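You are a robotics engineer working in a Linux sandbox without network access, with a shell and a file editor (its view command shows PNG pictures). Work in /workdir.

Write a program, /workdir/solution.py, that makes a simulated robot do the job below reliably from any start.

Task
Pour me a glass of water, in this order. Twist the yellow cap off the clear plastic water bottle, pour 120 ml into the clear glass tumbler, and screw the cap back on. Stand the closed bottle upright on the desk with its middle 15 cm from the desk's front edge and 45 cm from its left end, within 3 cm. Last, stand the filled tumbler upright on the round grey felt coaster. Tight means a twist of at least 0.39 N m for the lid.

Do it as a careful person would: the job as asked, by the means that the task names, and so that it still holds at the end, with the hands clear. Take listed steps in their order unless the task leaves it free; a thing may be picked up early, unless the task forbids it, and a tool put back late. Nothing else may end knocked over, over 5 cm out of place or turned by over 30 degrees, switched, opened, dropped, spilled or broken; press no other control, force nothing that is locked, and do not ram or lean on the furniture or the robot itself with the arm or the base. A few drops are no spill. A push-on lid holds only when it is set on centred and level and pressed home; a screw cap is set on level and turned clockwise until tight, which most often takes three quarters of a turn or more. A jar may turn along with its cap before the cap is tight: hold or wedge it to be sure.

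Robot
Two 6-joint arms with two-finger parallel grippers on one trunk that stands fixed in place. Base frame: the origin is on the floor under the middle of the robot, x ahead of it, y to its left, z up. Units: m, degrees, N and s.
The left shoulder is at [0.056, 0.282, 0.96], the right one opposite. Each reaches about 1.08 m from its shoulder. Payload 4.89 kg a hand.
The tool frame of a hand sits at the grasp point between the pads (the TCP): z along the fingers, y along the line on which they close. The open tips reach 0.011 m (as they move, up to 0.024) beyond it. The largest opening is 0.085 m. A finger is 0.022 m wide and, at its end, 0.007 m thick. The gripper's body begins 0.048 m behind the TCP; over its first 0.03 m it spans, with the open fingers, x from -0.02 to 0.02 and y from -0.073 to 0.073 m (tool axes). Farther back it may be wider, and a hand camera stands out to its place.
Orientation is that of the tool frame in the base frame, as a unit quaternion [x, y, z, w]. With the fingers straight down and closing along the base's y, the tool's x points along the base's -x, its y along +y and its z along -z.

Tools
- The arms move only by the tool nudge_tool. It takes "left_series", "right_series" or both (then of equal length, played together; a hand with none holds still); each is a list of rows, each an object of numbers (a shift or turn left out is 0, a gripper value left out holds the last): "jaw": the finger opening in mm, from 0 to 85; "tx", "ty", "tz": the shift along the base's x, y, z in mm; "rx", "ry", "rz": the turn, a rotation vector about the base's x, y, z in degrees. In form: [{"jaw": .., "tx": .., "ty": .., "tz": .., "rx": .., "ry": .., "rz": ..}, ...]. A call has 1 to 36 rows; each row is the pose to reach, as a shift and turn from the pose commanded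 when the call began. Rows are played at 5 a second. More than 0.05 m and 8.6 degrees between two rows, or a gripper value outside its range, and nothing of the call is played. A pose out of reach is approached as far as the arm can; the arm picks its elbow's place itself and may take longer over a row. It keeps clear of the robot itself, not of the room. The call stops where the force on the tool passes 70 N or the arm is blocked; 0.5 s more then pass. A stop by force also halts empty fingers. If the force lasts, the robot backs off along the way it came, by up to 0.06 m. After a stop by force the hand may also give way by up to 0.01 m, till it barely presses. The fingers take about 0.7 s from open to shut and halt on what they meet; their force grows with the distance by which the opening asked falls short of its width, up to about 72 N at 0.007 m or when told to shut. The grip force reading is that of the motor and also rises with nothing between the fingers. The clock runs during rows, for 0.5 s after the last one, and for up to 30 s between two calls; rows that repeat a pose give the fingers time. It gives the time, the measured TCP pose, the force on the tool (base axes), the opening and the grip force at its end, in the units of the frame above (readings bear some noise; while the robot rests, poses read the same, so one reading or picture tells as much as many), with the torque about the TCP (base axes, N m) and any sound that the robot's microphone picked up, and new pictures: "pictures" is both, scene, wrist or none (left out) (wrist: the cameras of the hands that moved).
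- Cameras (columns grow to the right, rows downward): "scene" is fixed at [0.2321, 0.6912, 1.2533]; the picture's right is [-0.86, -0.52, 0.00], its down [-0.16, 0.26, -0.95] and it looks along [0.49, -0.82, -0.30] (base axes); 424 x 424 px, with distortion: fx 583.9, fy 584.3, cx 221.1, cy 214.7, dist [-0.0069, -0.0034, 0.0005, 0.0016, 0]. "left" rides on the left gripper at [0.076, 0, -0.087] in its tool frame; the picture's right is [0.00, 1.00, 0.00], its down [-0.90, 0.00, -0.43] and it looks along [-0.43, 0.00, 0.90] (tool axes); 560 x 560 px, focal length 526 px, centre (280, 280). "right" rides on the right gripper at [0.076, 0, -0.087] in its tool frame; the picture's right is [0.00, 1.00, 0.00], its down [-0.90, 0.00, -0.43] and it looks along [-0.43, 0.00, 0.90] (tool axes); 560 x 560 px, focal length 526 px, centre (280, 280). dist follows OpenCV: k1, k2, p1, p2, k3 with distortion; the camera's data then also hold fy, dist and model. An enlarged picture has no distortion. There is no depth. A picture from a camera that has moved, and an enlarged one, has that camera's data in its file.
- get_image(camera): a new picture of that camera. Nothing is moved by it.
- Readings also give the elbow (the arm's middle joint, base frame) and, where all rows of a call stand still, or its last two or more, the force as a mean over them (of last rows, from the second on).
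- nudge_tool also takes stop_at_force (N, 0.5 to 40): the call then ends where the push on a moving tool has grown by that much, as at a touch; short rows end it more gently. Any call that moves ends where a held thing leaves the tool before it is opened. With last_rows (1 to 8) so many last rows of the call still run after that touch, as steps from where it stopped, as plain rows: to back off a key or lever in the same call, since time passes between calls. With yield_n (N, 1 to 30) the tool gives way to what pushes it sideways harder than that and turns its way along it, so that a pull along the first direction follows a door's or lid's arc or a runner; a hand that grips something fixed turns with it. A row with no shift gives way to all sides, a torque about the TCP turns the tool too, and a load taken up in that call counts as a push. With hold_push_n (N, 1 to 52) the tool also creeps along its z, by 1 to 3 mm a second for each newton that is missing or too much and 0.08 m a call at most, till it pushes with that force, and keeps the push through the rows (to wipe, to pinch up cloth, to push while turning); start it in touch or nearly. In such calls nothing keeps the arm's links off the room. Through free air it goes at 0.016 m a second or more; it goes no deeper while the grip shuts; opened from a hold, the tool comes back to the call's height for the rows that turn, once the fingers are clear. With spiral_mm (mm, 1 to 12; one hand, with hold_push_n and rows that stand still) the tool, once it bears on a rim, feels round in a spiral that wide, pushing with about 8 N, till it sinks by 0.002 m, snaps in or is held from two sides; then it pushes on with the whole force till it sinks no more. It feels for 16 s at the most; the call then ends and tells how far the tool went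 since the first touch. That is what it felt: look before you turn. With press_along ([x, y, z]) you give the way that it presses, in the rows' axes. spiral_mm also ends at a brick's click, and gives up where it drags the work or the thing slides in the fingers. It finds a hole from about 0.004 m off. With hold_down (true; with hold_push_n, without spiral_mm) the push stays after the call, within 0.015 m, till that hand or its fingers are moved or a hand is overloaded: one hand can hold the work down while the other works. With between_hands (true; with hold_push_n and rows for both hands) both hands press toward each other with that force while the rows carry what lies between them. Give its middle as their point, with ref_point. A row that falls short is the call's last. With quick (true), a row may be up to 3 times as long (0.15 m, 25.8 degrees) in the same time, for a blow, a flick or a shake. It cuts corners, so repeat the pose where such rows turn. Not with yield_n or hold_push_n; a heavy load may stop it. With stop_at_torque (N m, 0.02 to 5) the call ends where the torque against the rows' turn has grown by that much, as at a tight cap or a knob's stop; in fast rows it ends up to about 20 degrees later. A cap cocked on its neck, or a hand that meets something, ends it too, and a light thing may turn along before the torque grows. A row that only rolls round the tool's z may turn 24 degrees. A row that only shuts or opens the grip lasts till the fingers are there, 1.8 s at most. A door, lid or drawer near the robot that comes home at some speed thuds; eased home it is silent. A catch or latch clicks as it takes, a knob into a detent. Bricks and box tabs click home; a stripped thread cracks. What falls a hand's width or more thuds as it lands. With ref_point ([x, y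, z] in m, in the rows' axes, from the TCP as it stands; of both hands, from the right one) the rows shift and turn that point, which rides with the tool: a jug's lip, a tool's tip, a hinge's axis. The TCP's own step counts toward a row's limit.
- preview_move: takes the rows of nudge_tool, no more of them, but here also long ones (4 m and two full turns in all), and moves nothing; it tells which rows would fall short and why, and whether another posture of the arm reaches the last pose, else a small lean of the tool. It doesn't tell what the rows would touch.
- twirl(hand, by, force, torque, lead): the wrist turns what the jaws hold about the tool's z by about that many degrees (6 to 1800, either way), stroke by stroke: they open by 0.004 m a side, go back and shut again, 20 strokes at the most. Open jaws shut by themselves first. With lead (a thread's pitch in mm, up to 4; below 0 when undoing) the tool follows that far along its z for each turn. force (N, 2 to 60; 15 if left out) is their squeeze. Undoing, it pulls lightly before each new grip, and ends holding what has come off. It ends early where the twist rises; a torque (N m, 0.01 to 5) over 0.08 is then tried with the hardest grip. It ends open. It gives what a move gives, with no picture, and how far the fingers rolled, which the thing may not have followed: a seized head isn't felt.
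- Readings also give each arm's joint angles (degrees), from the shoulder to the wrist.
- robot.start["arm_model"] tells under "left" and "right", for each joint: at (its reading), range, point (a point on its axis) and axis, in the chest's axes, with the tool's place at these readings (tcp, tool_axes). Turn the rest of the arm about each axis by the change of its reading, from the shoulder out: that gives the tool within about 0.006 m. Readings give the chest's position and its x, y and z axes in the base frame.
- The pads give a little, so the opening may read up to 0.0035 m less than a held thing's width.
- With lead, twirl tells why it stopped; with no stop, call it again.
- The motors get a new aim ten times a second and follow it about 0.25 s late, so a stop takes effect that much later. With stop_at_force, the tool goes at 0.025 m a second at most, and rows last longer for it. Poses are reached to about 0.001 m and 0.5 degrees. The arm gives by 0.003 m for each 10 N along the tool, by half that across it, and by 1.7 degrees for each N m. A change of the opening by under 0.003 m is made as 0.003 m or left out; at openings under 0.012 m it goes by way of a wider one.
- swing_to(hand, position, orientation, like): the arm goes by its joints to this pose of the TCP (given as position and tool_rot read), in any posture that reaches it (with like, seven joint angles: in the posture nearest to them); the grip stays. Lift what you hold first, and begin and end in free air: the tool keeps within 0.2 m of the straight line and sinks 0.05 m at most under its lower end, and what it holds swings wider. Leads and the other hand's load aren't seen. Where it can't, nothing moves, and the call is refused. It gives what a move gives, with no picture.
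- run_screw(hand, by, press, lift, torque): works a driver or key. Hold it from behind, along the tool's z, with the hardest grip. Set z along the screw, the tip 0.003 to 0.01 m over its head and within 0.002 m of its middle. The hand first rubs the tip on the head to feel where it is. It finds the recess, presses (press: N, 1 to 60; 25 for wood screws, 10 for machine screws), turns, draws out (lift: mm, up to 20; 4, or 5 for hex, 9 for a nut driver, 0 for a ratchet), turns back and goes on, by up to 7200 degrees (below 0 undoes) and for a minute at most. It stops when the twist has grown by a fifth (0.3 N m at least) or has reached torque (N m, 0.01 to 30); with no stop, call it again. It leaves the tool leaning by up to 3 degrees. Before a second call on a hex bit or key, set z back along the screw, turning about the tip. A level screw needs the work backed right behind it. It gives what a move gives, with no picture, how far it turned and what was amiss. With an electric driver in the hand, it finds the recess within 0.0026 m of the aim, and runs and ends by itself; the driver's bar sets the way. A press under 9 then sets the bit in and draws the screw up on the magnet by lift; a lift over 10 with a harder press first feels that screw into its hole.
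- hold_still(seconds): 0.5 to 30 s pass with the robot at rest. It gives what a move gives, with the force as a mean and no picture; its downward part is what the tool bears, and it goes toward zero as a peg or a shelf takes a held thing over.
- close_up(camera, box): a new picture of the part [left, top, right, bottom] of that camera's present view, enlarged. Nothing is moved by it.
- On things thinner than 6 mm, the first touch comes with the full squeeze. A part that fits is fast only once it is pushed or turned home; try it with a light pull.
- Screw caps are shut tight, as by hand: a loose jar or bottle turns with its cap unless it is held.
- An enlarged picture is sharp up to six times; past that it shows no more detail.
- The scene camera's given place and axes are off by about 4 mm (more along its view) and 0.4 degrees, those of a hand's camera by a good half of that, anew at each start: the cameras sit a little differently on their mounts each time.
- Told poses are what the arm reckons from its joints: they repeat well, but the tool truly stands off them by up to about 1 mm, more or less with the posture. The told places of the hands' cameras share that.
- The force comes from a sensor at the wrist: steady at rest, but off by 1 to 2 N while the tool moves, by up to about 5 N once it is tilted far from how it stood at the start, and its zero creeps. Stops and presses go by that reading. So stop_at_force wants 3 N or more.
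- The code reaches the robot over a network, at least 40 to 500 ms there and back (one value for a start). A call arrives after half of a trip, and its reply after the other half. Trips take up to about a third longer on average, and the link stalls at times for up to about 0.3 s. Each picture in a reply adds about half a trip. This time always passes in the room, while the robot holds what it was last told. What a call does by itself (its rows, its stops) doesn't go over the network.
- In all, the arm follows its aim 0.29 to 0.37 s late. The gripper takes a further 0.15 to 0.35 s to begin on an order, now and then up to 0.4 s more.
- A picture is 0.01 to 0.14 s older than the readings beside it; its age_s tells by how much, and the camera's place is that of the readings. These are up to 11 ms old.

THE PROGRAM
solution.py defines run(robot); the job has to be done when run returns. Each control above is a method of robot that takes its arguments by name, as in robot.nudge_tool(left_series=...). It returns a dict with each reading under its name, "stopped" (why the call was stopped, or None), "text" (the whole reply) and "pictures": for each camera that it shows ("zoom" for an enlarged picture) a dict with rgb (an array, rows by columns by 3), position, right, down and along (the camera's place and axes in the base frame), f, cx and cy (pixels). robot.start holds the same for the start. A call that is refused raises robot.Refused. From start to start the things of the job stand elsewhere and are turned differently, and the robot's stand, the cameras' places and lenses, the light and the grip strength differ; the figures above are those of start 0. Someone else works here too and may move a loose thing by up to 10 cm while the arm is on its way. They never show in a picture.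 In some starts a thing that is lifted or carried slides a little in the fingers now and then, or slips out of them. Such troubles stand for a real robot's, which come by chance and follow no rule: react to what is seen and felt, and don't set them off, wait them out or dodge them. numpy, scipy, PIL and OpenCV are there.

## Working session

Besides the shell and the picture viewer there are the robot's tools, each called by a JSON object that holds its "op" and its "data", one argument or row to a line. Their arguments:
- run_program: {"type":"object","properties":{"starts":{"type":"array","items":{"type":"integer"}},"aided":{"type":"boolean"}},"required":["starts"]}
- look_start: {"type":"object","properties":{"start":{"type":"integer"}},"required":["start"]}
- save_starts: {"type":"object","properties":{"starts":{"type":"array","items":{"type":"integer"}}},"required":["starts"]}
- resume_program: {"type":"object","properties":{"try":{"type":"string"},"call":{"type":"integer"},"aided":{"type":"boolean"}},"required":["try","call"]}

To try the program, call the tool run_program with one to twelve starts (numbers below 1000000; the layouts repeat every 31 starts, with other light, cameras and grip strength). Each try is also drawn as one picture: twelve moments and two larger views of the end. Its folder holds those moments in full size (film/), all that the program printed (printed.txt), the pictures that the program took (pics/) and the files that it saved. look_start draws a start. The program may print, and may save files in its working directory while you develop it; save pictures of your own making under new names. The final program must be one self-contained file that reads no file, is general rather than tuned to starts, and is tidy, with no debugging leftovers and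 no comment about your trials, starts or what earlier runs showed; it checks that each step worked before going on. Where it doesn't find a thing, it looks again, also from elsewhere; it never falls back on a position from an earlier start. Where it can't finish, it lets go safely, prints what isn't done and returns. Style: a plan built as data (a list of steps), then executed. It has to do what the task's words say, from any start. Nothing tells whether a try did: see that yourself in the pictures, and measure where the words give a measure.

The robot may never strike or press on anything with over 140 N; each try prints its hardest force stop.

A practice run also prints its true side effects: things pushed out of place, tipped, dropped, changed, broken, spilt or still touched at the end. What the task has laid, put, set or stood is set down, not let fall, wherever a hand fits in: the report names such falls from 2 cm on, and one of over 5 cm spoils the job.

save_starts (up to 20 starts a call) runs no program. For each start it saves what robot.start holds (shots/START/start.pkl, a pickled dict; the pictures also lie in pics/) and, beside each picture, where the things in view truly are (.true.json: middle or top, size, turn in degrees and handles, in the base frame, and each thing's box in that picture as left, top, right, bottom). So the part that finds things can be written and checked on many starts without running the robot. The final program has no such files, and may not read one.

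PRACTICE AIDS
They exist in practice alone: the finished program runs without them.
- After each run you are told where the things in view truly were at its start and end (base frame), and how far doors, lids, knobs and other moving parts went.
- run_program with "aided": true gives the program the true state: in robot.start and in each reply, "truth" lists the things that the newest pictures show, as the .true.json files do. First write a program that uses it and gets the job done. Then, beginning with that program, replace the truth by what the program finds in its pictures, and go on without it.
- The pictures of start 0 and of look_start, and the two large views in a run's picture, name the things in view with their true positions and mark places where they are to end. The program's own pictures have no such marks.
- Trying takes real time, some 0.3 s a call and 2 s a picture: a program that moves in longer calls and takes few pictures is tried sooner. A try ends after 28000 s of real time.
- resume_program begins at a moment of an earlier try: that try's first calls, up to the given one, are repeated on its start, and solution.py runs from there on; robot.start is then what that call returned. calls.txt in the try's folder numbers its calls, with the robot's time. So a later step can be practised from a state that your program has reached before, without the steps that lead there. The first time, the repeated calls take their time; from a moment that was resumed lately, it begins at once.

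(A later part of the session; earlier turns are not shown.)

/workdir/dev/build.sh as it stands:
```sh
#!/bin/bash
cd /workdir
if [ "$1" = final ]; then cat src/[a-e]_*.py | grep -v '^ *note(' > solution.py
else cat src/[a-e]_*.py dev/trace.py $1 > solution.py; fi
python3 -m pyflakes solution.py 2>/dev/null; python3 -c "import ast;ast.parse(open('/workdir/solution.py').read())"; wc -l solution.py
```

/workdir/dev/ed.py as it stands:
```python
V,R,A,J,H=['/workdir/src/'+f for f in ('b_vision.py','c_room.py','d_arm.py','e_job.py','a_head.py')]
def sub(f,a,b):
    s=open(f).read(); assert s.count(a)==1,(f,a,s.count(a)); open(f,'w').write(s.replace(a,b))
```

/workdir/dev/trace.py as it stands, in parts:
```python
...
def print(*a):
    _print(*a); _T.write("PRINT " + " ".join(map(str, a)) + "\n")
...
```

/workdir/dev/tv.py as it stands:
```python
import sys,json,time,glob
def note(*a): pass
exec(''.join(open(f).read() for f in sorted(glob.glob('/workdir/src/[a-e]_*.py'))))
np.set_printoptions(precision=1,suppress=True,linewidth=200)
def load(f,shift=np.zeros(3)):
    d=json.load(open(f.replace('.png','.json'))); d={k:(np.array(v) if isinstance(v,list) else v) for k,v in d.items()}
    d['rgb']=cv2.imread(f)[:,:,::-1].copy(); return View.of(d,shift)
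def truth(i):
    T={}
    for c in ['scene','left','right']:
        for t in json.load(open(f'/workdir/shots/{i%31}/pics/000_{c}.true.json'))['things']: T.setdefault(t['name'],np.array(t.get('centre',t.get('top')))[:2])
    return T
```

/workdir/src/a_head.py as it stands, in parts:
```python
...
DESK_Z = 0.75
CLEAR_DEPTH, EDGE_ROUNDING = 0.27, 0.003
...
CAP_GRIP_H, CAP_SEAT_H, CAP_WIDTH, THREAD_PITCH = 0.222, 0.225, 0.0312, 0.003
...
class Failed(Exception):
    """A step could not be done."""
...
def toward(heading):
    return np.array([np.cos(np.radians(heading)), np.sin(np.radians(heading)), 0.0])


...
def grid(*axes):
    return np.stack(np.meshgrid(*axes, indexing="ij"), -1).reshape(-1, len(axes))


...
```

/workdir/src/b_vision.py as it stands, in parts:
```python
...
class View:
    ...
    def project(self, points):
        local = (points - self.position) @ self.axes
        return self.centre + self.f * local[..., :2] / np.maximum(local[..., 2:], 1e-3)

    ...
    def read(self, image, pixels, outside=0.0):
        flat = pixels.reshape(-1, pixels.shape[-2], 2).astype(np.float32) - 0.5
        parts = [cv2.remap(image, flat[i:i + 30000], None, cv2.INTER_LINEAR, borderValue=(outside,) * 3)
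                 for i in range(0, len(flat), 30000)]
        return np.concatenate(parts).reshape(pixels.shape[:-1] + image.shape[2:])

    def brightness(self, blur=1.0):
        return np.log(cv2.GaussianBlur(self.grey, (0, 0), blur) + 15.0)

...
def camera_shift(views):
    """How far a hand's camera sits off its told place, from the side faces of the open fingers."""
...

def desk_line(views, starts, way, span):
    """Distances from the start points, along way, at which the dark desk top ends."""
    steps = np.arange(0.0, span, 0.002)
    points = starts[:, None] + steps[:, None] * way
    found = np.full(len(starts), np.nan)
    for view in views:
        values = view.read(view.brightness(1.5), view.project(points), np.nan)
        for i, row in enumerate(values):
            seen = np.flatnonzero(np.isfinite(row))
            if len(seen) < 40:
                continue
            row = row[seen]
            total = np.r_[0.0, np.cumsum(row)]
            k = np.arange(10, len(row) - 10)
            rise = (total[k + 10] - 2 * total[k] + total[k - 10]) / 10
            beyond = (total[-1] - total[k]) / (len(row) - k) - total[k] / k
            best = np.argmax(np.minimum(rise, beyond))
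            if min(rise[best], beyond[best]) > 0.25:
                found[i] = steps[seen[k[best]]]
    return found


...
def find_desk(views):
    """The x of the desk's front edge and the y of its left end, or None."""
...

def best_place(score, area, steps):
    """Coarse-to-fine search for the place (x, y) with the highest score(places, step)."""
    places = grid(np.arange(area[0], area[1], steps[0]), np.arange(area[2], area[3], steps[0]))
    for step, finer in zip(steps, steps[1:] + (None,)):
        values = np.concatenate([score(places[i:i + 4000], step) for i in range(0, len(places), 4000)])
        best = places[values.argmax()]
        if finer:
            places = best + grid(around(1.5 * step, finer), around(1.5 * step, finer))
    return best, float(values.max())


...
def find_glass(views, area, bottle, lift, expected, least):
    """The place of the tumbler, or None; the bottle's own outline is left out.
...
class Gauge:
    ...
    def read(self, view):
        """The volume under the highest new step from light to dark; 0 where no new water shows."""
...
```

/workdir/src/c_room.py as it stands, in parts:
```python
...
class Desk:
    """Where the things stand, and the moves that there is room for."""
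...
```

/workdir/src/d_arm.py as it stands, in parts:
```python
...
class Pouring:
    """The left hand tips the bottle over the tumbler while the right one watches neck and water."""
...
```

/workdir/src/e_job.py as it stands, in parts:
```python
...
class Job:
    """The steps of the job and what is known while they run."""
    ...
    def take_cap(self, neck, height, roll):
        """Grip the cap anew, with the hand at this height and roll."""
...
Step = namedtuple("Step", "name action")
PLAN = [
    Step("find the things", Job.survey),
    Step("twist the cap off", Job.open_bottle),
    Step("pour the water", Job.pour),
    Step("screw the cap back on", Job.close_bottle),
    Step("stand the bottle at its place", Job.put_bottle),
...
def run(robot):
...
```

View /workdir/pics/m1.png

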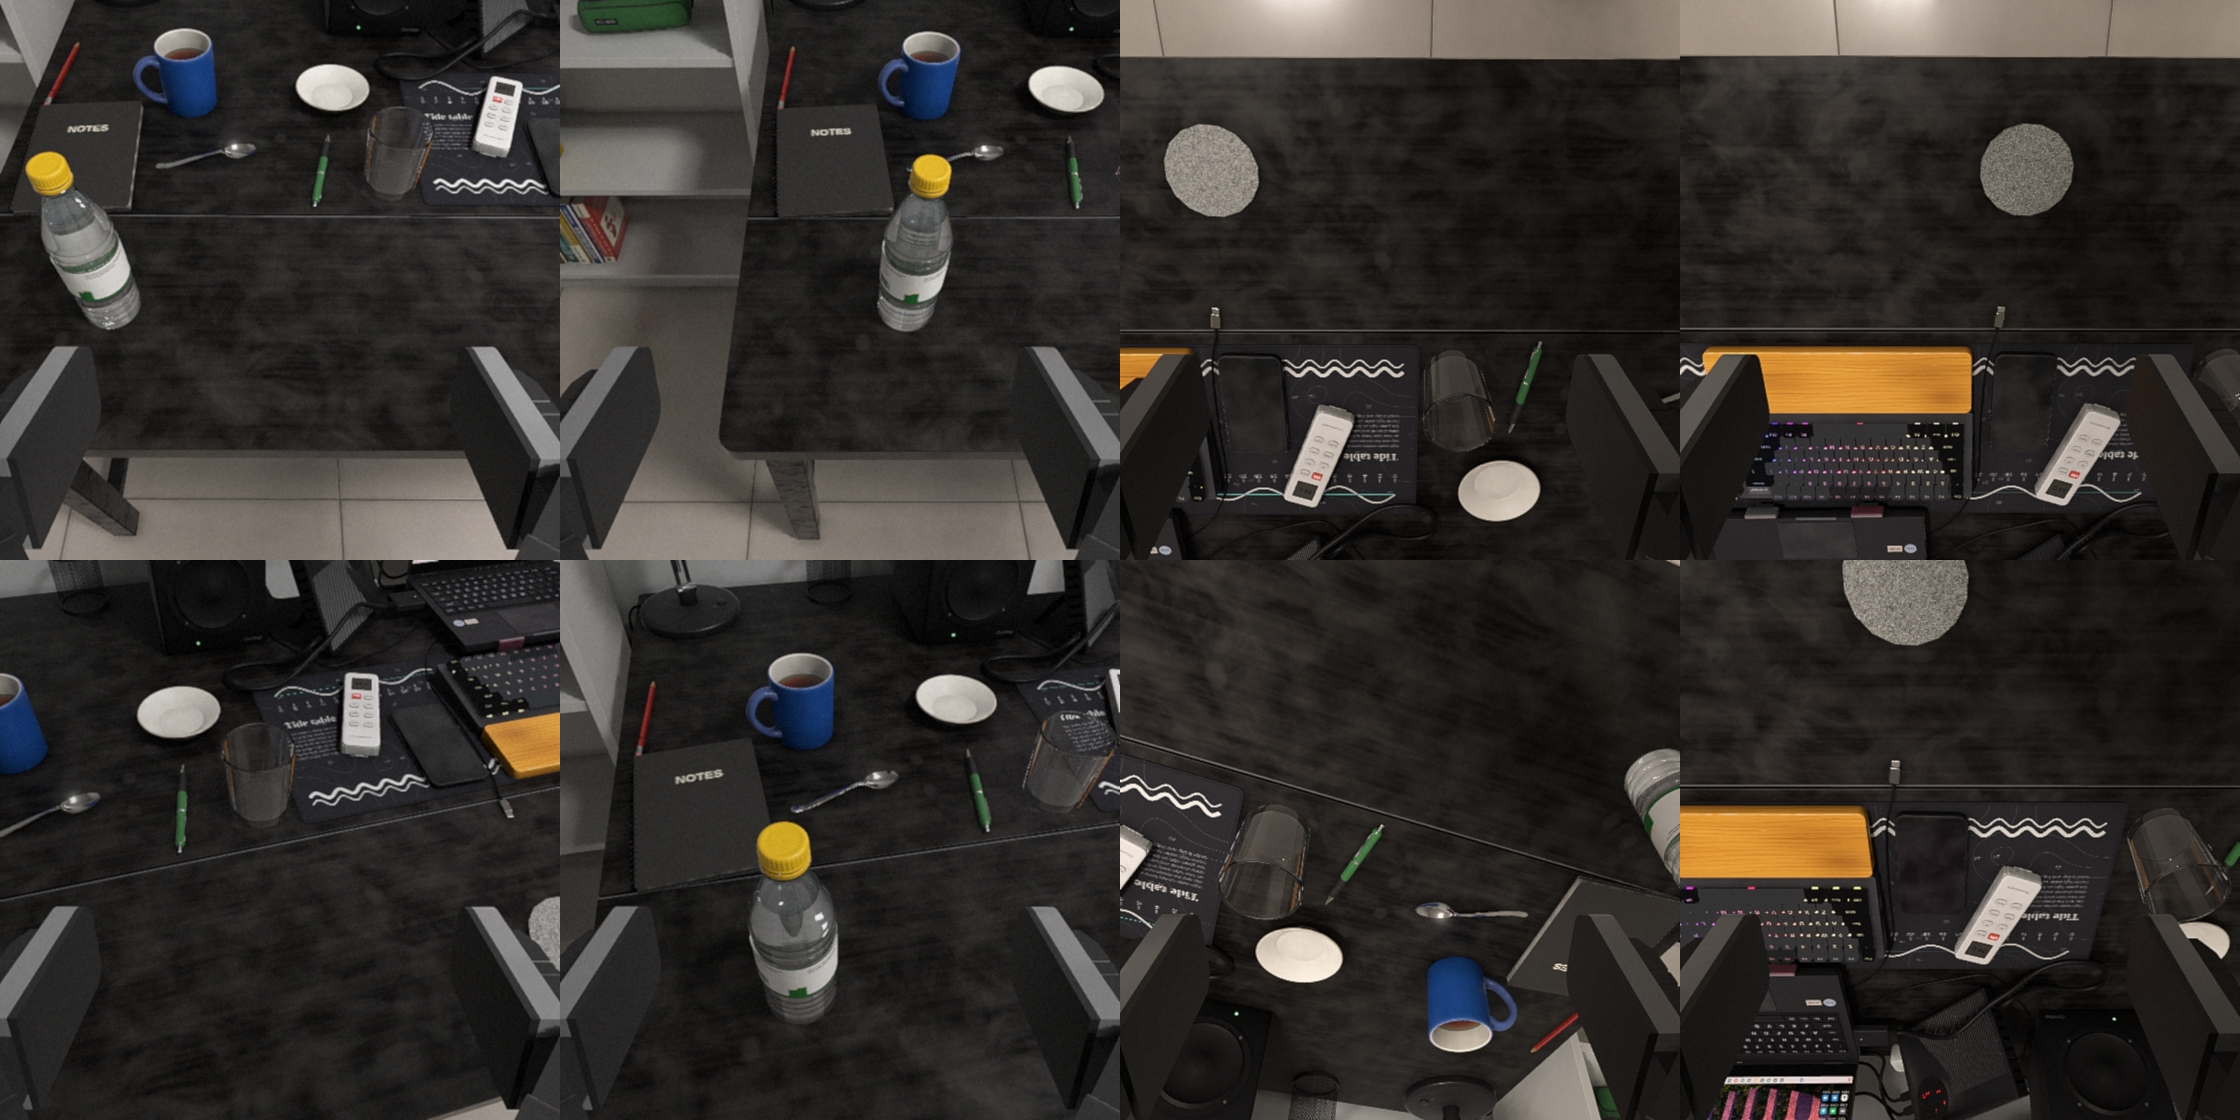

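```bash
cd /workdir/dev; cat > t28.py <<'E'
from tv import *
import pickle,os
from multiprocessing import Pool
cv2.setNumThreads(1)
def survey(run,n=4):
    fs=sorted(f for f in glob.glob(f'{run}/pics/*.png') if '/000_' not in f)[:n]
    c='/tmp/shift_'+run.split('/')[-1]+'.pkl'
    if os.path.exists(c): sh=pickle.load(open(c,'rb'))
    else: sh=[camera_shift([load(f) for f in fs[k:k+2]]) for k in (0,2)]; pickle.dump(sh,open(c,'wb'))
    return [load(f,sh[0 if 'left' in f[-9:] else 1]) for f in fs]
def line(view,starts,way,span):
    steps = np.arange(0.0, span, 0.002); points = starts[:, None] + steps[:, None] * way; out=[]
    values = view.read(view.brightness(1.5), view.project(points), np.nan)
    for i, row in enumerate(values):
        seen = np.flatnonzero(np.isfinite(row))
        if len(seen) < 40: continue
        row = row[seen]; total = np.r_[0.0, np.cumsum(row)]; k = np.arange(10, len(row) - 10)
        rise = (total[k + 10] - 2 * total[k] + total[k - 10]) / 10
        beyond = (total[-1] - total[k]) / (len(row) - k) - total[k] / k
        best = np.argmax(np.minimum(rise, beyond)); out.append((steps[seen[k[best]]],min(rise[best], beyond[best])))
    return np.array(out).reshape(-1,2)
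def one(run):
    V=survey(run); e=find_desk(V); f=min((0.63,0.68,0.73),key=lambda x:abs(x-e[0])); l=min((0.45,0.5,0.55),key=lambda x:abs(x-e[1]))
    ys = np.arange(-0.5, 0.5, 0.01); xs = f + np.arange(0.03, 0.22, 0.005)
    A=[line(v,np.c_[0 * ys + 0.9, ys, 0 * ys + DESK_Z], np.array([-1.0, 0, 0]), 0.45) for v in V]
    B=[line(v,np.c_[xs, 0 * xs + 0.25, 0 * xs + DESK_Z], np.array([0, 1.0, 0]), 0.5) for v in V]
    def st(A,t):
        a=np.vstack(A); good=np.abs(a[:,0]-t)<0.008; s=a[:,1]>0.25; bad=a[s&~good,0]
        return (good&s).sum(),np.median(a[good,1]),(np.abs(bad[:,None]-bad)<0.006).sum(1).max() if len(bad) else 0
    return run[14:],(e[0]-f)*1000,(e[1]-l)*1000,*st(A,0.9-f+0.003),*st(B,l-0.25)
if __name__=='__main__':
    with Pool(2) as P: R=P.map(one,sorted(glob.glob('/workdir/runs/01[4-9]_start*')))
    np.set_printoptions(precision=2,suppress=True)
    O=np.array([r[1:] for r in R]); print(np.percentile(O,[0,5,50,95,100],axis=0))
    for r in R:
        if r[6]<25 or r[7]<0.4 or r[8]>8 or r[5]>20: print(r[0],np.array(r[1:]))
E
time python3 t28.py
```

```text
[[ -3.    -4.    90.     0.73   6.    18.     0.45   2.  ]
 [ -2.7   -2.   116.3    0.83   6.    23.15   0.49   3.  ]
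 [  1.     0.   133.5    0.86  11.5   35.     0.6    5.  ]
 [  3.     3.85 151.85   0.92  16.85  40.     0.66  13.  ]
 [  3.     4.   153.     0.94  48.    42.     0.68  18.  ]]
015_start10 [  3.    -2.   132.     0.84  15.    34.     0.63  10.  ]
015_start11 [  3.     0.   137.     0.91   9.    24.     0.56   6.  ]
015_start27 [ -1.     2.   132.     0.73  12.    30.     0.6   18.  ]
016_start23 [  1.     2.   151.     0.86  10.    24.     0.59   9.  ]
016_start26 [  3.     2.   150.     0.86   8.    23.     0.47   7.  ]
016_start33 [ -1.     0.   129.     0.88  12.    35.     0.6    9.  ]
016_start41 [  1.    -2.   135.     0.84  14.    29.     0.58  13.  ]
017_start100 [  1.     2.   137.     0.85  15.    30.     0.56  10.  ]
017_start103 [  1.    -2.   139.     0.84  13.    32.     0.64  13.  ]
017_start109 [  1.    -2.   129.     0.87  22.    33.     0.53   6.  ]
018_start116 [  1.     2.   152.     0.86  10.    23.     0.54   8.  ]
018_start119 [  1.     0.   152.     0.87   7.    23.     0.49   7.  ]
018_start120 [-3.    2.   90.    0.86 48.   30.    0.59 16.  ]
018_start131 [ -1.     3.   143.     0.89   8.    31.     0.57  10.  ]
019_start201 [  1.     2.   143.     0.88   6.    18.     0.45   6.  ]
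019_start209 [  1.     1.   153.     0.9    7.    27.     0.64  13.  ]
019_start210 [  1.    -2.   106.     0.93  21.    35.     0.65   3.  ]
real	0m35.896s
user	1m2.276s
sys	0m6.534s
```

```bash
cd /workdir/dev; cat > t29.py <<'E'
from t28 import *
def desk_edge(views, starts, way, span, n=5, sat=0.35):
    steps = np.arange(0.0, span, 0.002)
    points = starts[:, None] + steps[:, None] * way
    values = np.vstack([view.read(view.brightness(1.5), view.project(points), np.nan) for view in views])
    rises = cv2.filter2D(values, -1, np.r_[-np.ones(n), 0, np.ones(n)][None] / n)
    seen=np.isfinite(rises).sum(0)
    return steps, np.nansum(np.tanh(rises / sat), 0) / np.maximum(seen, len(starts))
def one(run):
    V=survey(run); e=find_desk(V); f=min((0.63,0.68,0.73),key=lambda x:abs(x-e[0])); l=min((0.45,0.5,0.55),key=lambda x:abs(x-e[1]))
    ys = np.arange(-0.5, 0.4, 0.01); xs = f + np.arange(0.03, 0.22, 0.005); out=[]
    for n,sat in ((5,0.35),(8,0.35),(3,0.25)):
      o=[]
      for (s,sc),t in ((desk_edge(V,np.c_[0 * ys + 0.9, ys, 0 * ys + DESK_Z], np.array([-1.0, 0, 0]), 0.45,n,sat),0.9-f),(desk_edge(V,np.c_[xs, 0 * xs + 0.25, 0 * xs + DESK_Z], np.array([0, 1.0, 0]), 0.5,n,sat),l-0.25)):
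        o+=[(s[sc.argmax()]-t)*1000,sc[np.abs(s-t)<0.008].max(),sc[np.abs(s-t)>0.02].max()]
      out.append(o)
    return out
if __name__=='__main__':
    runs=sorted(glob.glob('/workdir/runs/01[4-9]_start*'))
    with Pool(2) as P: O=np.array(P.map(one,runs))
    np.set_printoptions(precision=2,suppress=True)
    for k in range(3): print(np.percentile(O[:,k],[0,5,50,95,100],axis=0), (O[:,k,1]-O[:,k,2]).min(), (O[:,k,4]-O[:,k,5]).min())
E
time python3 t29.py
```

```text
[[-2.    0.67  0.13 -4.    0.9   0.2 ]
 [-2.    0.7   0.14 -4.    0.9   0.22]
 [ 2.    0.73  0.16 -0.    0.92  0.29]
 [ 4.    0.8   0.26  2.    0.94  0.42]
 [10.    0.81  0.28  4.    0.95  0.43]] 0.464265312545601 0.47064319409822164
[[-2.    0.72  0.2  -4.    0.91  0.25]
 [-2.    0.73  0.2  -4.    0.91  0.27]
 [ 0.    0.76  0.25 -0.    0.93  0.38]
 [ 4.    0.82  0.33  2.    0.95  0.56]
 [10.    0.83  0.38  2.    0.95  0.56]] 0.4213027436854475 0.3490828463905735
[[-2.    0.67  0.17 -4.    0.95  0.23]
 [-2.    0.69  0.18 -3.7   0.95  0.23]
 [ 2.    0.73  0.2   0.    0.97  0.28]
 [ 6.    0.82  0.34  2.    0.98  0.37]
 [10.    0.83  0.34  4.    0.98  0.39]] 0.4050104565090603 0.5764867882979543
real	0m5.709s
user	0m10.441s
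sys	0m0.216s
```

```bash
cd /workdir/dev; cat > e34.py <<'E'
from ed import *
s=open(V).read()
a=s.index('def desk_line('); b=s.index('def best_place(')
s=s[:a]+'''def desk_edge(views, origins, way):
    """How far from a row of points, along way, the dark desk top ends in a straight edge, or None."""
    steps = np.arange(0.0, 0.45, 0.002)
    points = origins[:, None] + steps[:, None] * way
    values = np.vstack([view.read(view.brightness(1.5), view.project(points), np.nan) for view in views])
    rises = cv2.filter2D(values, -1, np.r_[-np.ones(4), 0, np.ones(4)][None] / 4)
    scores = np.nansum(np.tanh(rises / 0.3), 0) / np.maximum(np.isfinite(rises).sum(0), len(origins))
    if scores.max() < 0.55:
        return None
    first = np.argmax(scores > 0.8 * scores.max())
    return float(steps[first + scores[first:first + 4].argmax()])


def find_desk(views):
    """The x of the desk's front edge and the y of its left end, or None."""
    x, y = 0.9, 0.25
    to_front = desk_edge(views, grid([x], np.arange(-0.5, 0.4, 0.01), [DESK_Z]), toward(180))
    if to_front is None:
        return None
    to_end = desk_edge(views, grid(x - to_front + np.arange(0.03, 0.22, 0.005), [y], [DESK_Z]), toward(90))
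    return None if to_end is None else (x - to_front + EDGE_ROUNDING, y + to_end)


'''+s[b:]
open(V,'w').write(s)
E
python3 e34.py; cat > t30.py <<'E'
from t28 import *
def one(run):
    out=[]
    for n in (4,8) if run[-3:]=='201' else (4,):
        V=survey(run,n); e=find_desk(V); f=min((0.63,0.68,0.73),key=lambda x:abs(x-e[0])); l=min((0.45,0.5,0.55),key=lambda x:abs(x-e[1]))
        if n==8: print(e, find_desk(V[4:]), find_glass(V,Desk(*e).area,(0.79,0.3),0,(0,0),0.24))
    return (e[0]-f)*1000,(e[1]-l)*1000,f,l
if __name__=='__main__':
    runs=sorted(glob.glob('/workdir/runs/01[4-9]_start*'))
    with Pool(2) as P: O=np.array(P.map(one,runs))
    np.set_printoptions(precision=2,suppress=True)
    print(np.percentile(O,[0,5,25,50,75,95,100],axis=0))
    lay={}
    for r,o in zip(runs,O): lay.setdefault(int(r.split('start')[-1])%31,set()).add((o[2],o[3]))
    print([k for k,v in lay.items() if len(v)>1],len(lay))
E
python3 t30.py
```

```text
(0.633, 0.504) None [ 1. -0.]
[[-7.   -4.    0.63  0.45]
 [-1.   -4.    0.63  0.45]
 [ 1.   -2.    0.63  0.45]
 [ 1.    0.    0.68  0.5 ]
 [ 3.    0.    0.68  0.5 ]
 [ 5.    2.    0.68  0.55]
 [ 5.    4.    0.73  0.55]]
[] 25
```

```bash
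cd /workdir; cat > dev/x_paths.py <<'E'

# ---- forced rare paths
LOOKOUTS = ((LOOKOUTS[0][0], 0.95), LOOKOUTS[1])
_survey = Job.survey
def _s(self):
    global LOOKOUTS
    _survey(self); LOOKOUTS = ((LOOKOUTS[0][0], 0.33), LOOKOUTS[1])
    p = self.desk.places; p["bottle"] = (p["bottle"][0] - 0.05, p["bottle"][1] + 0.06)
_seat = Job.seat_cap
_n = {"seat": 0, "stroke": 0, "pour": 0}
def _seat2(self, neck, feel_round):
    _n["seat"] += 1
    if _n["seat"] == 1: neck = neck + np.array([0.002, 0.002])
    _seat(self, neck, feel_round)
    if _n["seat"] == 1: self.take_cap(neck - np.array([0.002, 0.002]), CAP_SEAT_H, 190)
Job.seat_cap = _seat2
_watch = Pouring.watch
def _w(self):
    r = _watch(self)
    if self.poured > 60 and not _n["pour"]:
        _n["pour"] = 1
        raise Failed("forced")
    return r
Pouring.watch = _w
_serve = Job.serve
def _sv(self):
    p = self.desk.places
    if not _n.get("sv"):
        _n["sv"] = 1; p["coaster"] = (p["coaster"][0] + 0.03, p["coaster"][1] - 0.07)
    _serve(self)
PLAN[0] = Step(PLAN[0].name, _s); PLAN[5] = Step(PLAN[5].name, _sv)
E
dev/build.sh dev/x_paths.py
```

```text
1477 solution.py
```

{"op": "run_program", "data": {
  "starts": [201,212,213],
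  "aided": true
}}

```text
start 201: the program ran to its end; ended at 437 s after 331 calls; force stops 0; side effects: water bottle is still touched; water bottle/cap is still touched; picture: runs/020_start201/film.png
truly, at the start (base frame, m): water bottle middle [0.791, 0.306, 0.856], turned 84.0 degrees; tumbler middle [0.99, -0.029, 0.796], turned 3.0 degrees; desk front strip top [0.76, -0.6, 0.75], turned -90.0 degrees; grey felt coaster middle [0.738, -0.287, 0.752], turned 30.0 degrees; lid middle [0.791, 0.306, 0.96], turned 84.0 degrees
truly, at the end (base frame, m): water bottle middle [0.5, -0.302, 1.029], turned 74.0 degrees; tumbler middle [0.795, -0.138, 0.796], turned 0.0 degrees; desk front strip top [0.76, -0.6, 0.75], turned -90.0 degrees; grey felt coaster middle [0.738, -0.287, 0.752], turned 30.0 degrees; lid middle [0.5, -0.33, 1.133], turned -171.0 degrees
truly, parts that move: remote sleep button slides from 0 (shut) to 2 (open) mm: -0 at the start, -0 to -0 on the way, -0 at the end; remote timer button slides from 0 (shut) to 2 (open) mm: -0 at the start, -0 to -0 on the way, -0 at the end; remote battery cover slides from 0 (shut) to 50 (open) mm: 0 at the start, 0 to 0 on the way, 0 at the end; remote fan button slides from 0 (shut) to 2 (open) mm: -0 at the start, -0 to -0 on the way, -0 at the end; remote swing button slides from 0 (shut) to 2 (open) mm: -0 at the start, -0 to -0 on the way, -0 at the end; remote plus button slides from 0 (shut) to 2 (open) mm: -0 at the start, -0 to -0 on the way, -0 at the end; remote minus button slides from 0 (shut) to 2 (open) mm: -0 at the start, -0 to -0 on the way, -0 at the end; remote power button slides from 0 (shut) to 2 (open) mm: -0 at the start, -0 to -0 on the way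, -0 at the end
The bottle stands elsewhere; planning anew.
Could not pour the water: forced.
The tumbler holds 124 ml.
Could not screw the cap back on: the cap was not between the fingers.
Could not see where the things are: the bottle or the tumbler was not found.
Could not see where the things are: the bottle or the tumbler was not found.
Could not see where the things are: the bottle or the tumbler was not found.
Could not put everything down: there is no free spot for the cap.
Not done: screw the cap back on; stand the bottle at its place; stand the tumbler on the coaster; see that all stands as asked.

start 212: the program ran to its end; ended at 442 s after 327 calls; force stops 0; side effects: none; picture: runs/020_start212/film.png
truly, at the start (base frame, m): water bottle middle [0.924, 0.234, 0.856], turned -156.0 degrees; tumbler middle [0.874, 0.018, 0.796], turned 90.0 degrees; desk front strip top [0.76, -0.6, 0.75], turned -90.0 degrees; grey felt coaster middle [0.756, -0.183, 0.752], turned 4.0 degrees; lid middle [0.924, 0.234, 0.96], turned -156.0 degrees
truly, at the end (base frame, m): water bottle middle [0.783, 0.055, 0.856], turned -154.0 degrees; tumbler middle [0.755, -0.182, 0.801], turned 80.0 degrees; desk front strip top [0.76, -0.6, 0.75], turned -90.0 degrees; grey felt coaster middle [0.756, -0.183, 0.752], turned 3.0 degrees; lid middle [0.783, 0.055, 0.96], turned -98.0 degrees
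truly, parts that move: remote battery cover slides from 0 (shut) to 50 (open) mm: 0 at the start, 0 to 0 on the way, 0 at the end; control key slides from 0 (shut) to 4 (open) mm: -0 at the start, -0 to -0 on the way, -0 at the end; shift key slides from 0 (shut) to 4 (open) mm: -0 at the start, -0 to -0 on the way, -0 at the end; menu key slides from 0 (shut) to 4 (open) mm: -0 at the start, -0 to -0 on the way, -0 at the end; caps lock key slides from 0 (shut) to 4 (open) mm: -0 at the start, -0 to -0 on the way, -0 at the end; alt key slides from 0 (shut) to 4 (open) mm: -0 at the start, -0 to -0 on the way, -0 at the end; tab key slides from 0 (shut) to 4 (open) mm: -0 at the start, -0 to -0 on the way, -0 at the end; remote timer button slides from 0 (shut) to 2 (open) mm: -0 at the start, -0 to -0 on the way, -0 at the end
The bottle stands elsewhere; planning anew.
Could not pour the water: forced.
The tumbler holds 123 ml.
The coaster stands elsewhere; planning anew.
Done.

start 213: the program ran to its end; ended at 794 s after 540 calls; force stops 0; side effects: water bottle/cap is still touched; picture: runs/020_start213/film.png
truly, at the start (base frame, m): water bottle middle [0.915, 0.338, 0.856], turned 27.0 degrees; tumbler middle [0.965, -0.178, 0.796], turned 91.0 degrees; desk front strip top [0.86, -0.6, 0.75], turned -90.0 degrees; grey felt coaster middle [0.807, -0.3, 0.752], turned 144.0 degrees; lid middle [0.915, 0.338, 0.96], turned 27.0 degrees
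truly, at the end (base frame, m): water bottle middle [0.785, -0.021, 0.856], turned 13.0 degrees; tumbler middle [0.891, -0.139, 0.796], turned 95.0 degrees; desk front strip top [0.86, -0.6, 0.75], turned -90.0 degrees; grey felt coaster middle [0.807, -0.3, 0.752], turned 144.0 degrees; lid middle [0.503, -0.329, 1.148], turned -43.0 degrees
truly, parts that move: remote timer button slides from 0 (shut) to 2 (open) mm: -0 at the start, -0 to -0 on the way, -0 at the end; remote sleep button slides from 0 (shut) to 2 (open) mm: -0 at the start, -0 to -0 on the way, -0 at the end; control key slides from 0 (shut) to 4 (open) mm: -0 at the start, -0 to -0 on the way, -0 at the end; remote battery cover slides from 0 (shut) to 50 (open) mm: 0 at the start, 0 to 0 on the way, 0 at the end; remote swing button slides from 0 (shut) to 2 (open) mm: -0 at the start, -0 to -0 on the way, -0 at the end; remote fan button slides from 0 (shut) to 2 (open) mm: -0 at the start, -0 to -0 on the way, -0 at the end; menu key slides from 0 (shut) to 4 (open) mm: -0 at the start, -0 to -0 on the way, -0 at the end; remote minus button slides from 0 (shut) to 2 (open) mm: -0 at the start, -0 to -0 on the way, -0 at the end
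The bottle stands elsewhere; planning anew.
Could not pour the water: forced.
The tumbler holds 120 ml.
Could not screw the cap back on: the cap did not catch the thread.
The bottle stands elsewhere; planning anew.
The bottle stands elsewhere; planning anew.
The bottle stands elsewhere; planning anew.
The bottle stands elsewhere; planning anew.
Could not screw the cap back on: the bottle could not be taken.
The bottle stands elsewhere; planning anew.
The bottle stands elsewhere; planning anew.
The bottle stands elsewhere; planning anew.
The bottle stands elsewhere; planning anew.
Could not screw the cap back on: the bottle could not be taken.
The bottle stands elsewhere; planning anew.
The bottle stands elsewhere; planning anew.
The bottle stands elsewhere; planning anew.
The bottle stands elsewhere; planning anew.
Could not screw the cap back on: the bottle could not be taken.
Could not put everything down: there is no free spot for the cap.
Not done: screw the cap back on; stand the bottle at its place; stand the tumbler on the coaster; see that all stands as asked.
```

```bash
cd /workdir; ls runs | tail -4; n=$(grep -n "tumbler holds" runs/020_start201/trace.txt | cut -d: -f1); tail -n +$n runs/020_start201/trace.txt | grep -v "# patch" | cut -c1-235 | sed -n 18,70p
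```

```text
019_start211
020_start201
020_start212
020_start213
252 t=319.5 [1229] nudge  r n=3  p=[0.7442, 0.0175, 1.0353] j6=-87.2 w=0.0308 F=[-0.2, -0.1, -0.4] M=[-0.01, -0.03, 0.0]
253 t=None [1230] get_i {'camera': 'right'}
      T lid [0.744, 0.018, 1.032] tilt 1 yaw -44.0 z [1.025, 1.039]
   # neck ((0.7569 -0.0186) (0.7579 -0.0213))
254 t=321.5 [1236] nudge  r n=6  p=[0.7439, 0.0177, 1.0349] j6=-165.1 w=0.0308 F=[-0.3, 0.1, -0.2] M=[-0.03, -0.03, 0.01]
255 t=322.8 [1239] nudge  r n=3  p=[0.7599, -0.0185, 1.0002] j6=-168.0 w=0.0308 F=[-0.7, 0.7, 0.0] M=[-0.12, -0.08, -0.01]
256 t=None [1240] get_i {'camera': 'right'}
      T water bottle [0.757, -0.02, 0.857] tilt 0 yaw 72.0 z [0.75, 0.963]
      T lid [0.76, -0.018, 0.997] tilt 1 yaw 34.0 z [0.99, 1.004]
   # cap slid 0.0095
257 t=325.1 [1247] nudge {'stop_at_force': 5.0} r n=14  p=[0.7599, -0.018, 0.9851] j6=-168.4 w=0.0308 F=[-0.1, 0.1, 0.7] M=[-0.05, -0.01, 0.0] STOP stopped in row 8 (right hand): the force on the tool changed by as much as was asked; t
258 t=326.2 [1251] nudge {'stop_at_force': 5.0} r n=9  p=[0.76, -0.0182, 0.985] j6=-168.1 w=0.0308 F=[0.1, -0.2, 0.8] M=[-0.09, -0.03, 0.01] STOP stopped in row 3 (right hand): the force on the tool changed by as much as was asked; the
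259 t=327.4 [1254] nudge {'stop_at_force': 5.0} r n=9  p=[0.76, -0.018, 0.985] j6=-168.0 w=0.0308 F=[-0.6, -0.6, 0.6] M=[-0.08, -0.06, 0.0] STOP stopped in row 3 (right hand): the force on the tool changed by as much as was asked; the 
   # touch 0.0195
260 t=331.4 [1268] nudge {'hold_push_n': 8, 'spiral_mm': 5} r n=5  p=[0.76, -0.0181, 0.9726] j6=-167.8 w=0.0308 F=[-0.2, 0.1, 0.8] M=[-0.03, -0.02, 0.0] STOP stopped in row 5 (right hand): it sank and bears again, or is held from two s
   # seat 0.0071 (0.0006 -0.0001)
261 t=332.9 [1273] nudge  r n=2 49.2 p=[0.76, -0.0181, 0.9726] j6=-167.8 w=0.0496 F=[-0.2, 0.2, 0.2] M=[-0.01, -0.02, 0.0]
262 t=334.0 [1276] nudge  r n=2  p=[0.7577, -0.0192, 0.9725] j6=-167.9 w=0.0496 F=[-0.3, 1.5, 0.2] M=[-0.02, 0.0, 0.0]
263 t=335.8 [1282] nudge  r n=6  p=[0.7583, -0.0203, 0.9734] j6=-69.0 w=0.0496 F=[0.4, 0.0, -0.1] M=[-0.03, -0.03, -0.01]
264 t=337.5 [1288] nudge  r n=5  p=[0.7576, -0.0196, 0.9719] j6=10.0 w=0.0496 F=[0.2, -2.6, 0.5] M=[-0.04, -0.1, 0.02]
265 t=338.3 [1290] nudge {'stop_at_force': 6.0} r n=1  p=[0.7566, -0.0197, 0.975] j6=9.8 w=0.0496 F=[0.2, -2.1, -0.2] M=[-0.03, -0.01, -0.02]
266 t=344.2 [1306] nudge  r n=2 23.7 p=[0.7574, -0.0227, 0.9766] j6=10.2 w=0.036 F=[1.0, -6.2, 3.2] M=[-0.82, -0.03, -0.15]
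PRINT Could not screw the cap back on: the cap was not between the fingers.
267 t=346.5 [1312] nudge  l n=2 85.0 p=[0.7574, -0.0176, 0.8403] j6=0.6 w=0.0852 F=[-2.8, -0.9, 0.2] M=[0.13, 0.09, 0.45]
268 t=349.8 [1320] nudge  l n=13  p=[0.6141, 0.0708, 1.0593] j6=-5.8 w=0.0852 F=[-1.6, -1.2, -0.7] M=[0.1, -0.08, 0.39]
269 t=352.2 [1327] nudge  l n=9  p=[0.5, 0.3296, 1.1503] j6=-9.7 w=0.0852 F=[-1.4, -0.9, -0.6] M=[0.11, -0.17, 0.17]
270 t=353.7 [1330] nudge  r n=4  p=[0.7568, -0.0196, 1.0559] j6=9.6 w=0.0336 F=[0.1, 0.1, -4.2] M=[-0.13, 0.0, -0.01]
271 t=356.7 [1337] nudge  r n=12  p=[0.4998, -0.3296, 1.1515] j6=-5.3 w=0.0332 F=[0.1, 0.7, -3.9] M=[-0.22, 0.05, 0.0]
272 t=358.8 [1342] nudge  l n=7  p=[0.5198, 0.1199, 1.1497] j6=16.1 w=0.0852 F=[-1.0, -0.8, -0.3] M=[0.13, -0.1, 0.13]
273 t=None [1343] get_i {'camera': 'left'}
      T water bottle [0.507, -0.298, 1.032] tilt 16 yaw 74.0 z [0.919, 1.144]
      T lid [0.5, -0.329, 1.134] tilt 45 yaw -172.0 z [1.114, 1.154]
274 t=361.2 [1348] nudge  l n=8  p=[0.5198, 0.3805, 1.15] j6=-12.0 w=0.0852 F=[-1.4, -0.8, -0.7] M=[0.11, -0.19, 0.13]
275 t=None [1349] get_i {'camera': 'left'}
      T water bottle [0.507, -0.296, 1.032] tilt 17 yaw 73.0 z [0.919, 1.144]
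276 t=362.6 [1351] nudge  l n=3  p=[0.4997, 0.3297, 1.1499] j6=-9.5 w=0.0852 F=[-1.7, -0.7, -0.8] M=[0.1, -0.19, 0.15]
277 t=365.0 [1356] nudge  r n=9  p=[0.6799, -0.1004, 1.2] j6=15.9 w=0.0332 F=[-0.7, 0.2, -4.0] M=[-0.22, -0.05, 0.0]
278 t=None [1357] get_i {'camera': 'right'}
      T water bottle [0.688, -0.066, 1.081] tilt 18 yaw 74.0 z [0.968, 1.193]
      T lid [0.679, -0.1, 1.183] tilt 45 yaw -171.0 z [1.163, 1.203]
279 t=367.5 [1364] nudge  r n=8  p=[0.6803, -0.3598, 1.2004] j6=-6.6 w=0.0332 F=[-0.3, 0.6, -4.3] M=[-0.26, 0.02, -0.02]
280 t=None [1365] get_i {'camera': 'right'}
      T water bottle [0.689, -0.327, 1.081] tilt 17 yaw 73.0 z [0.969, 1.193]
      T lid [0.68, -0.36, 1.183] tilt 44 yaw -172.0 z [1.163, 1.203]
281 t=369.5 [1370] nudge  r n=6  p=[0.4994, -0.3296, 1.1497] j6=-5.5 w=0.0332 F=[-0.3, 0.3, -3.9] M=[-0.21, 0.0, -0.01]
   # found bottle None
282 t=372.0 [1378] nudge  l n=9  p=[0.6203, 0.0501, 1.1001] j6=4.0 w=0.0852 F=[-1.5, -0.6, -0.9] M=[0.09, -0.16, 0.2]
283 t=None [1379] get_i {'camera': 'left'}
      T water bottle [0.507, -0.297, 1.03] tilt 17 yaw 73.0 z [0.918, 1.143]
      T lid [0.499, -0.33, 1.133] tilt 44 yaw -172.0 z [1.113, 1.153]
284 t=374.3 [1385] nudge  l n=8  p=[0.6399, 0.3001, 1.1001] j6=-7.8 w=0.0852 F=[-1.9, -1.1, -0.6] M=[0.12, -0.18, 0.26]
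285 t=None [1386] get_i {'camera': 'left'}
      T water bottle [0.507, -0.297, 1.03] tilt 17 yaw 73.0 z [0.917, 1.142]
```

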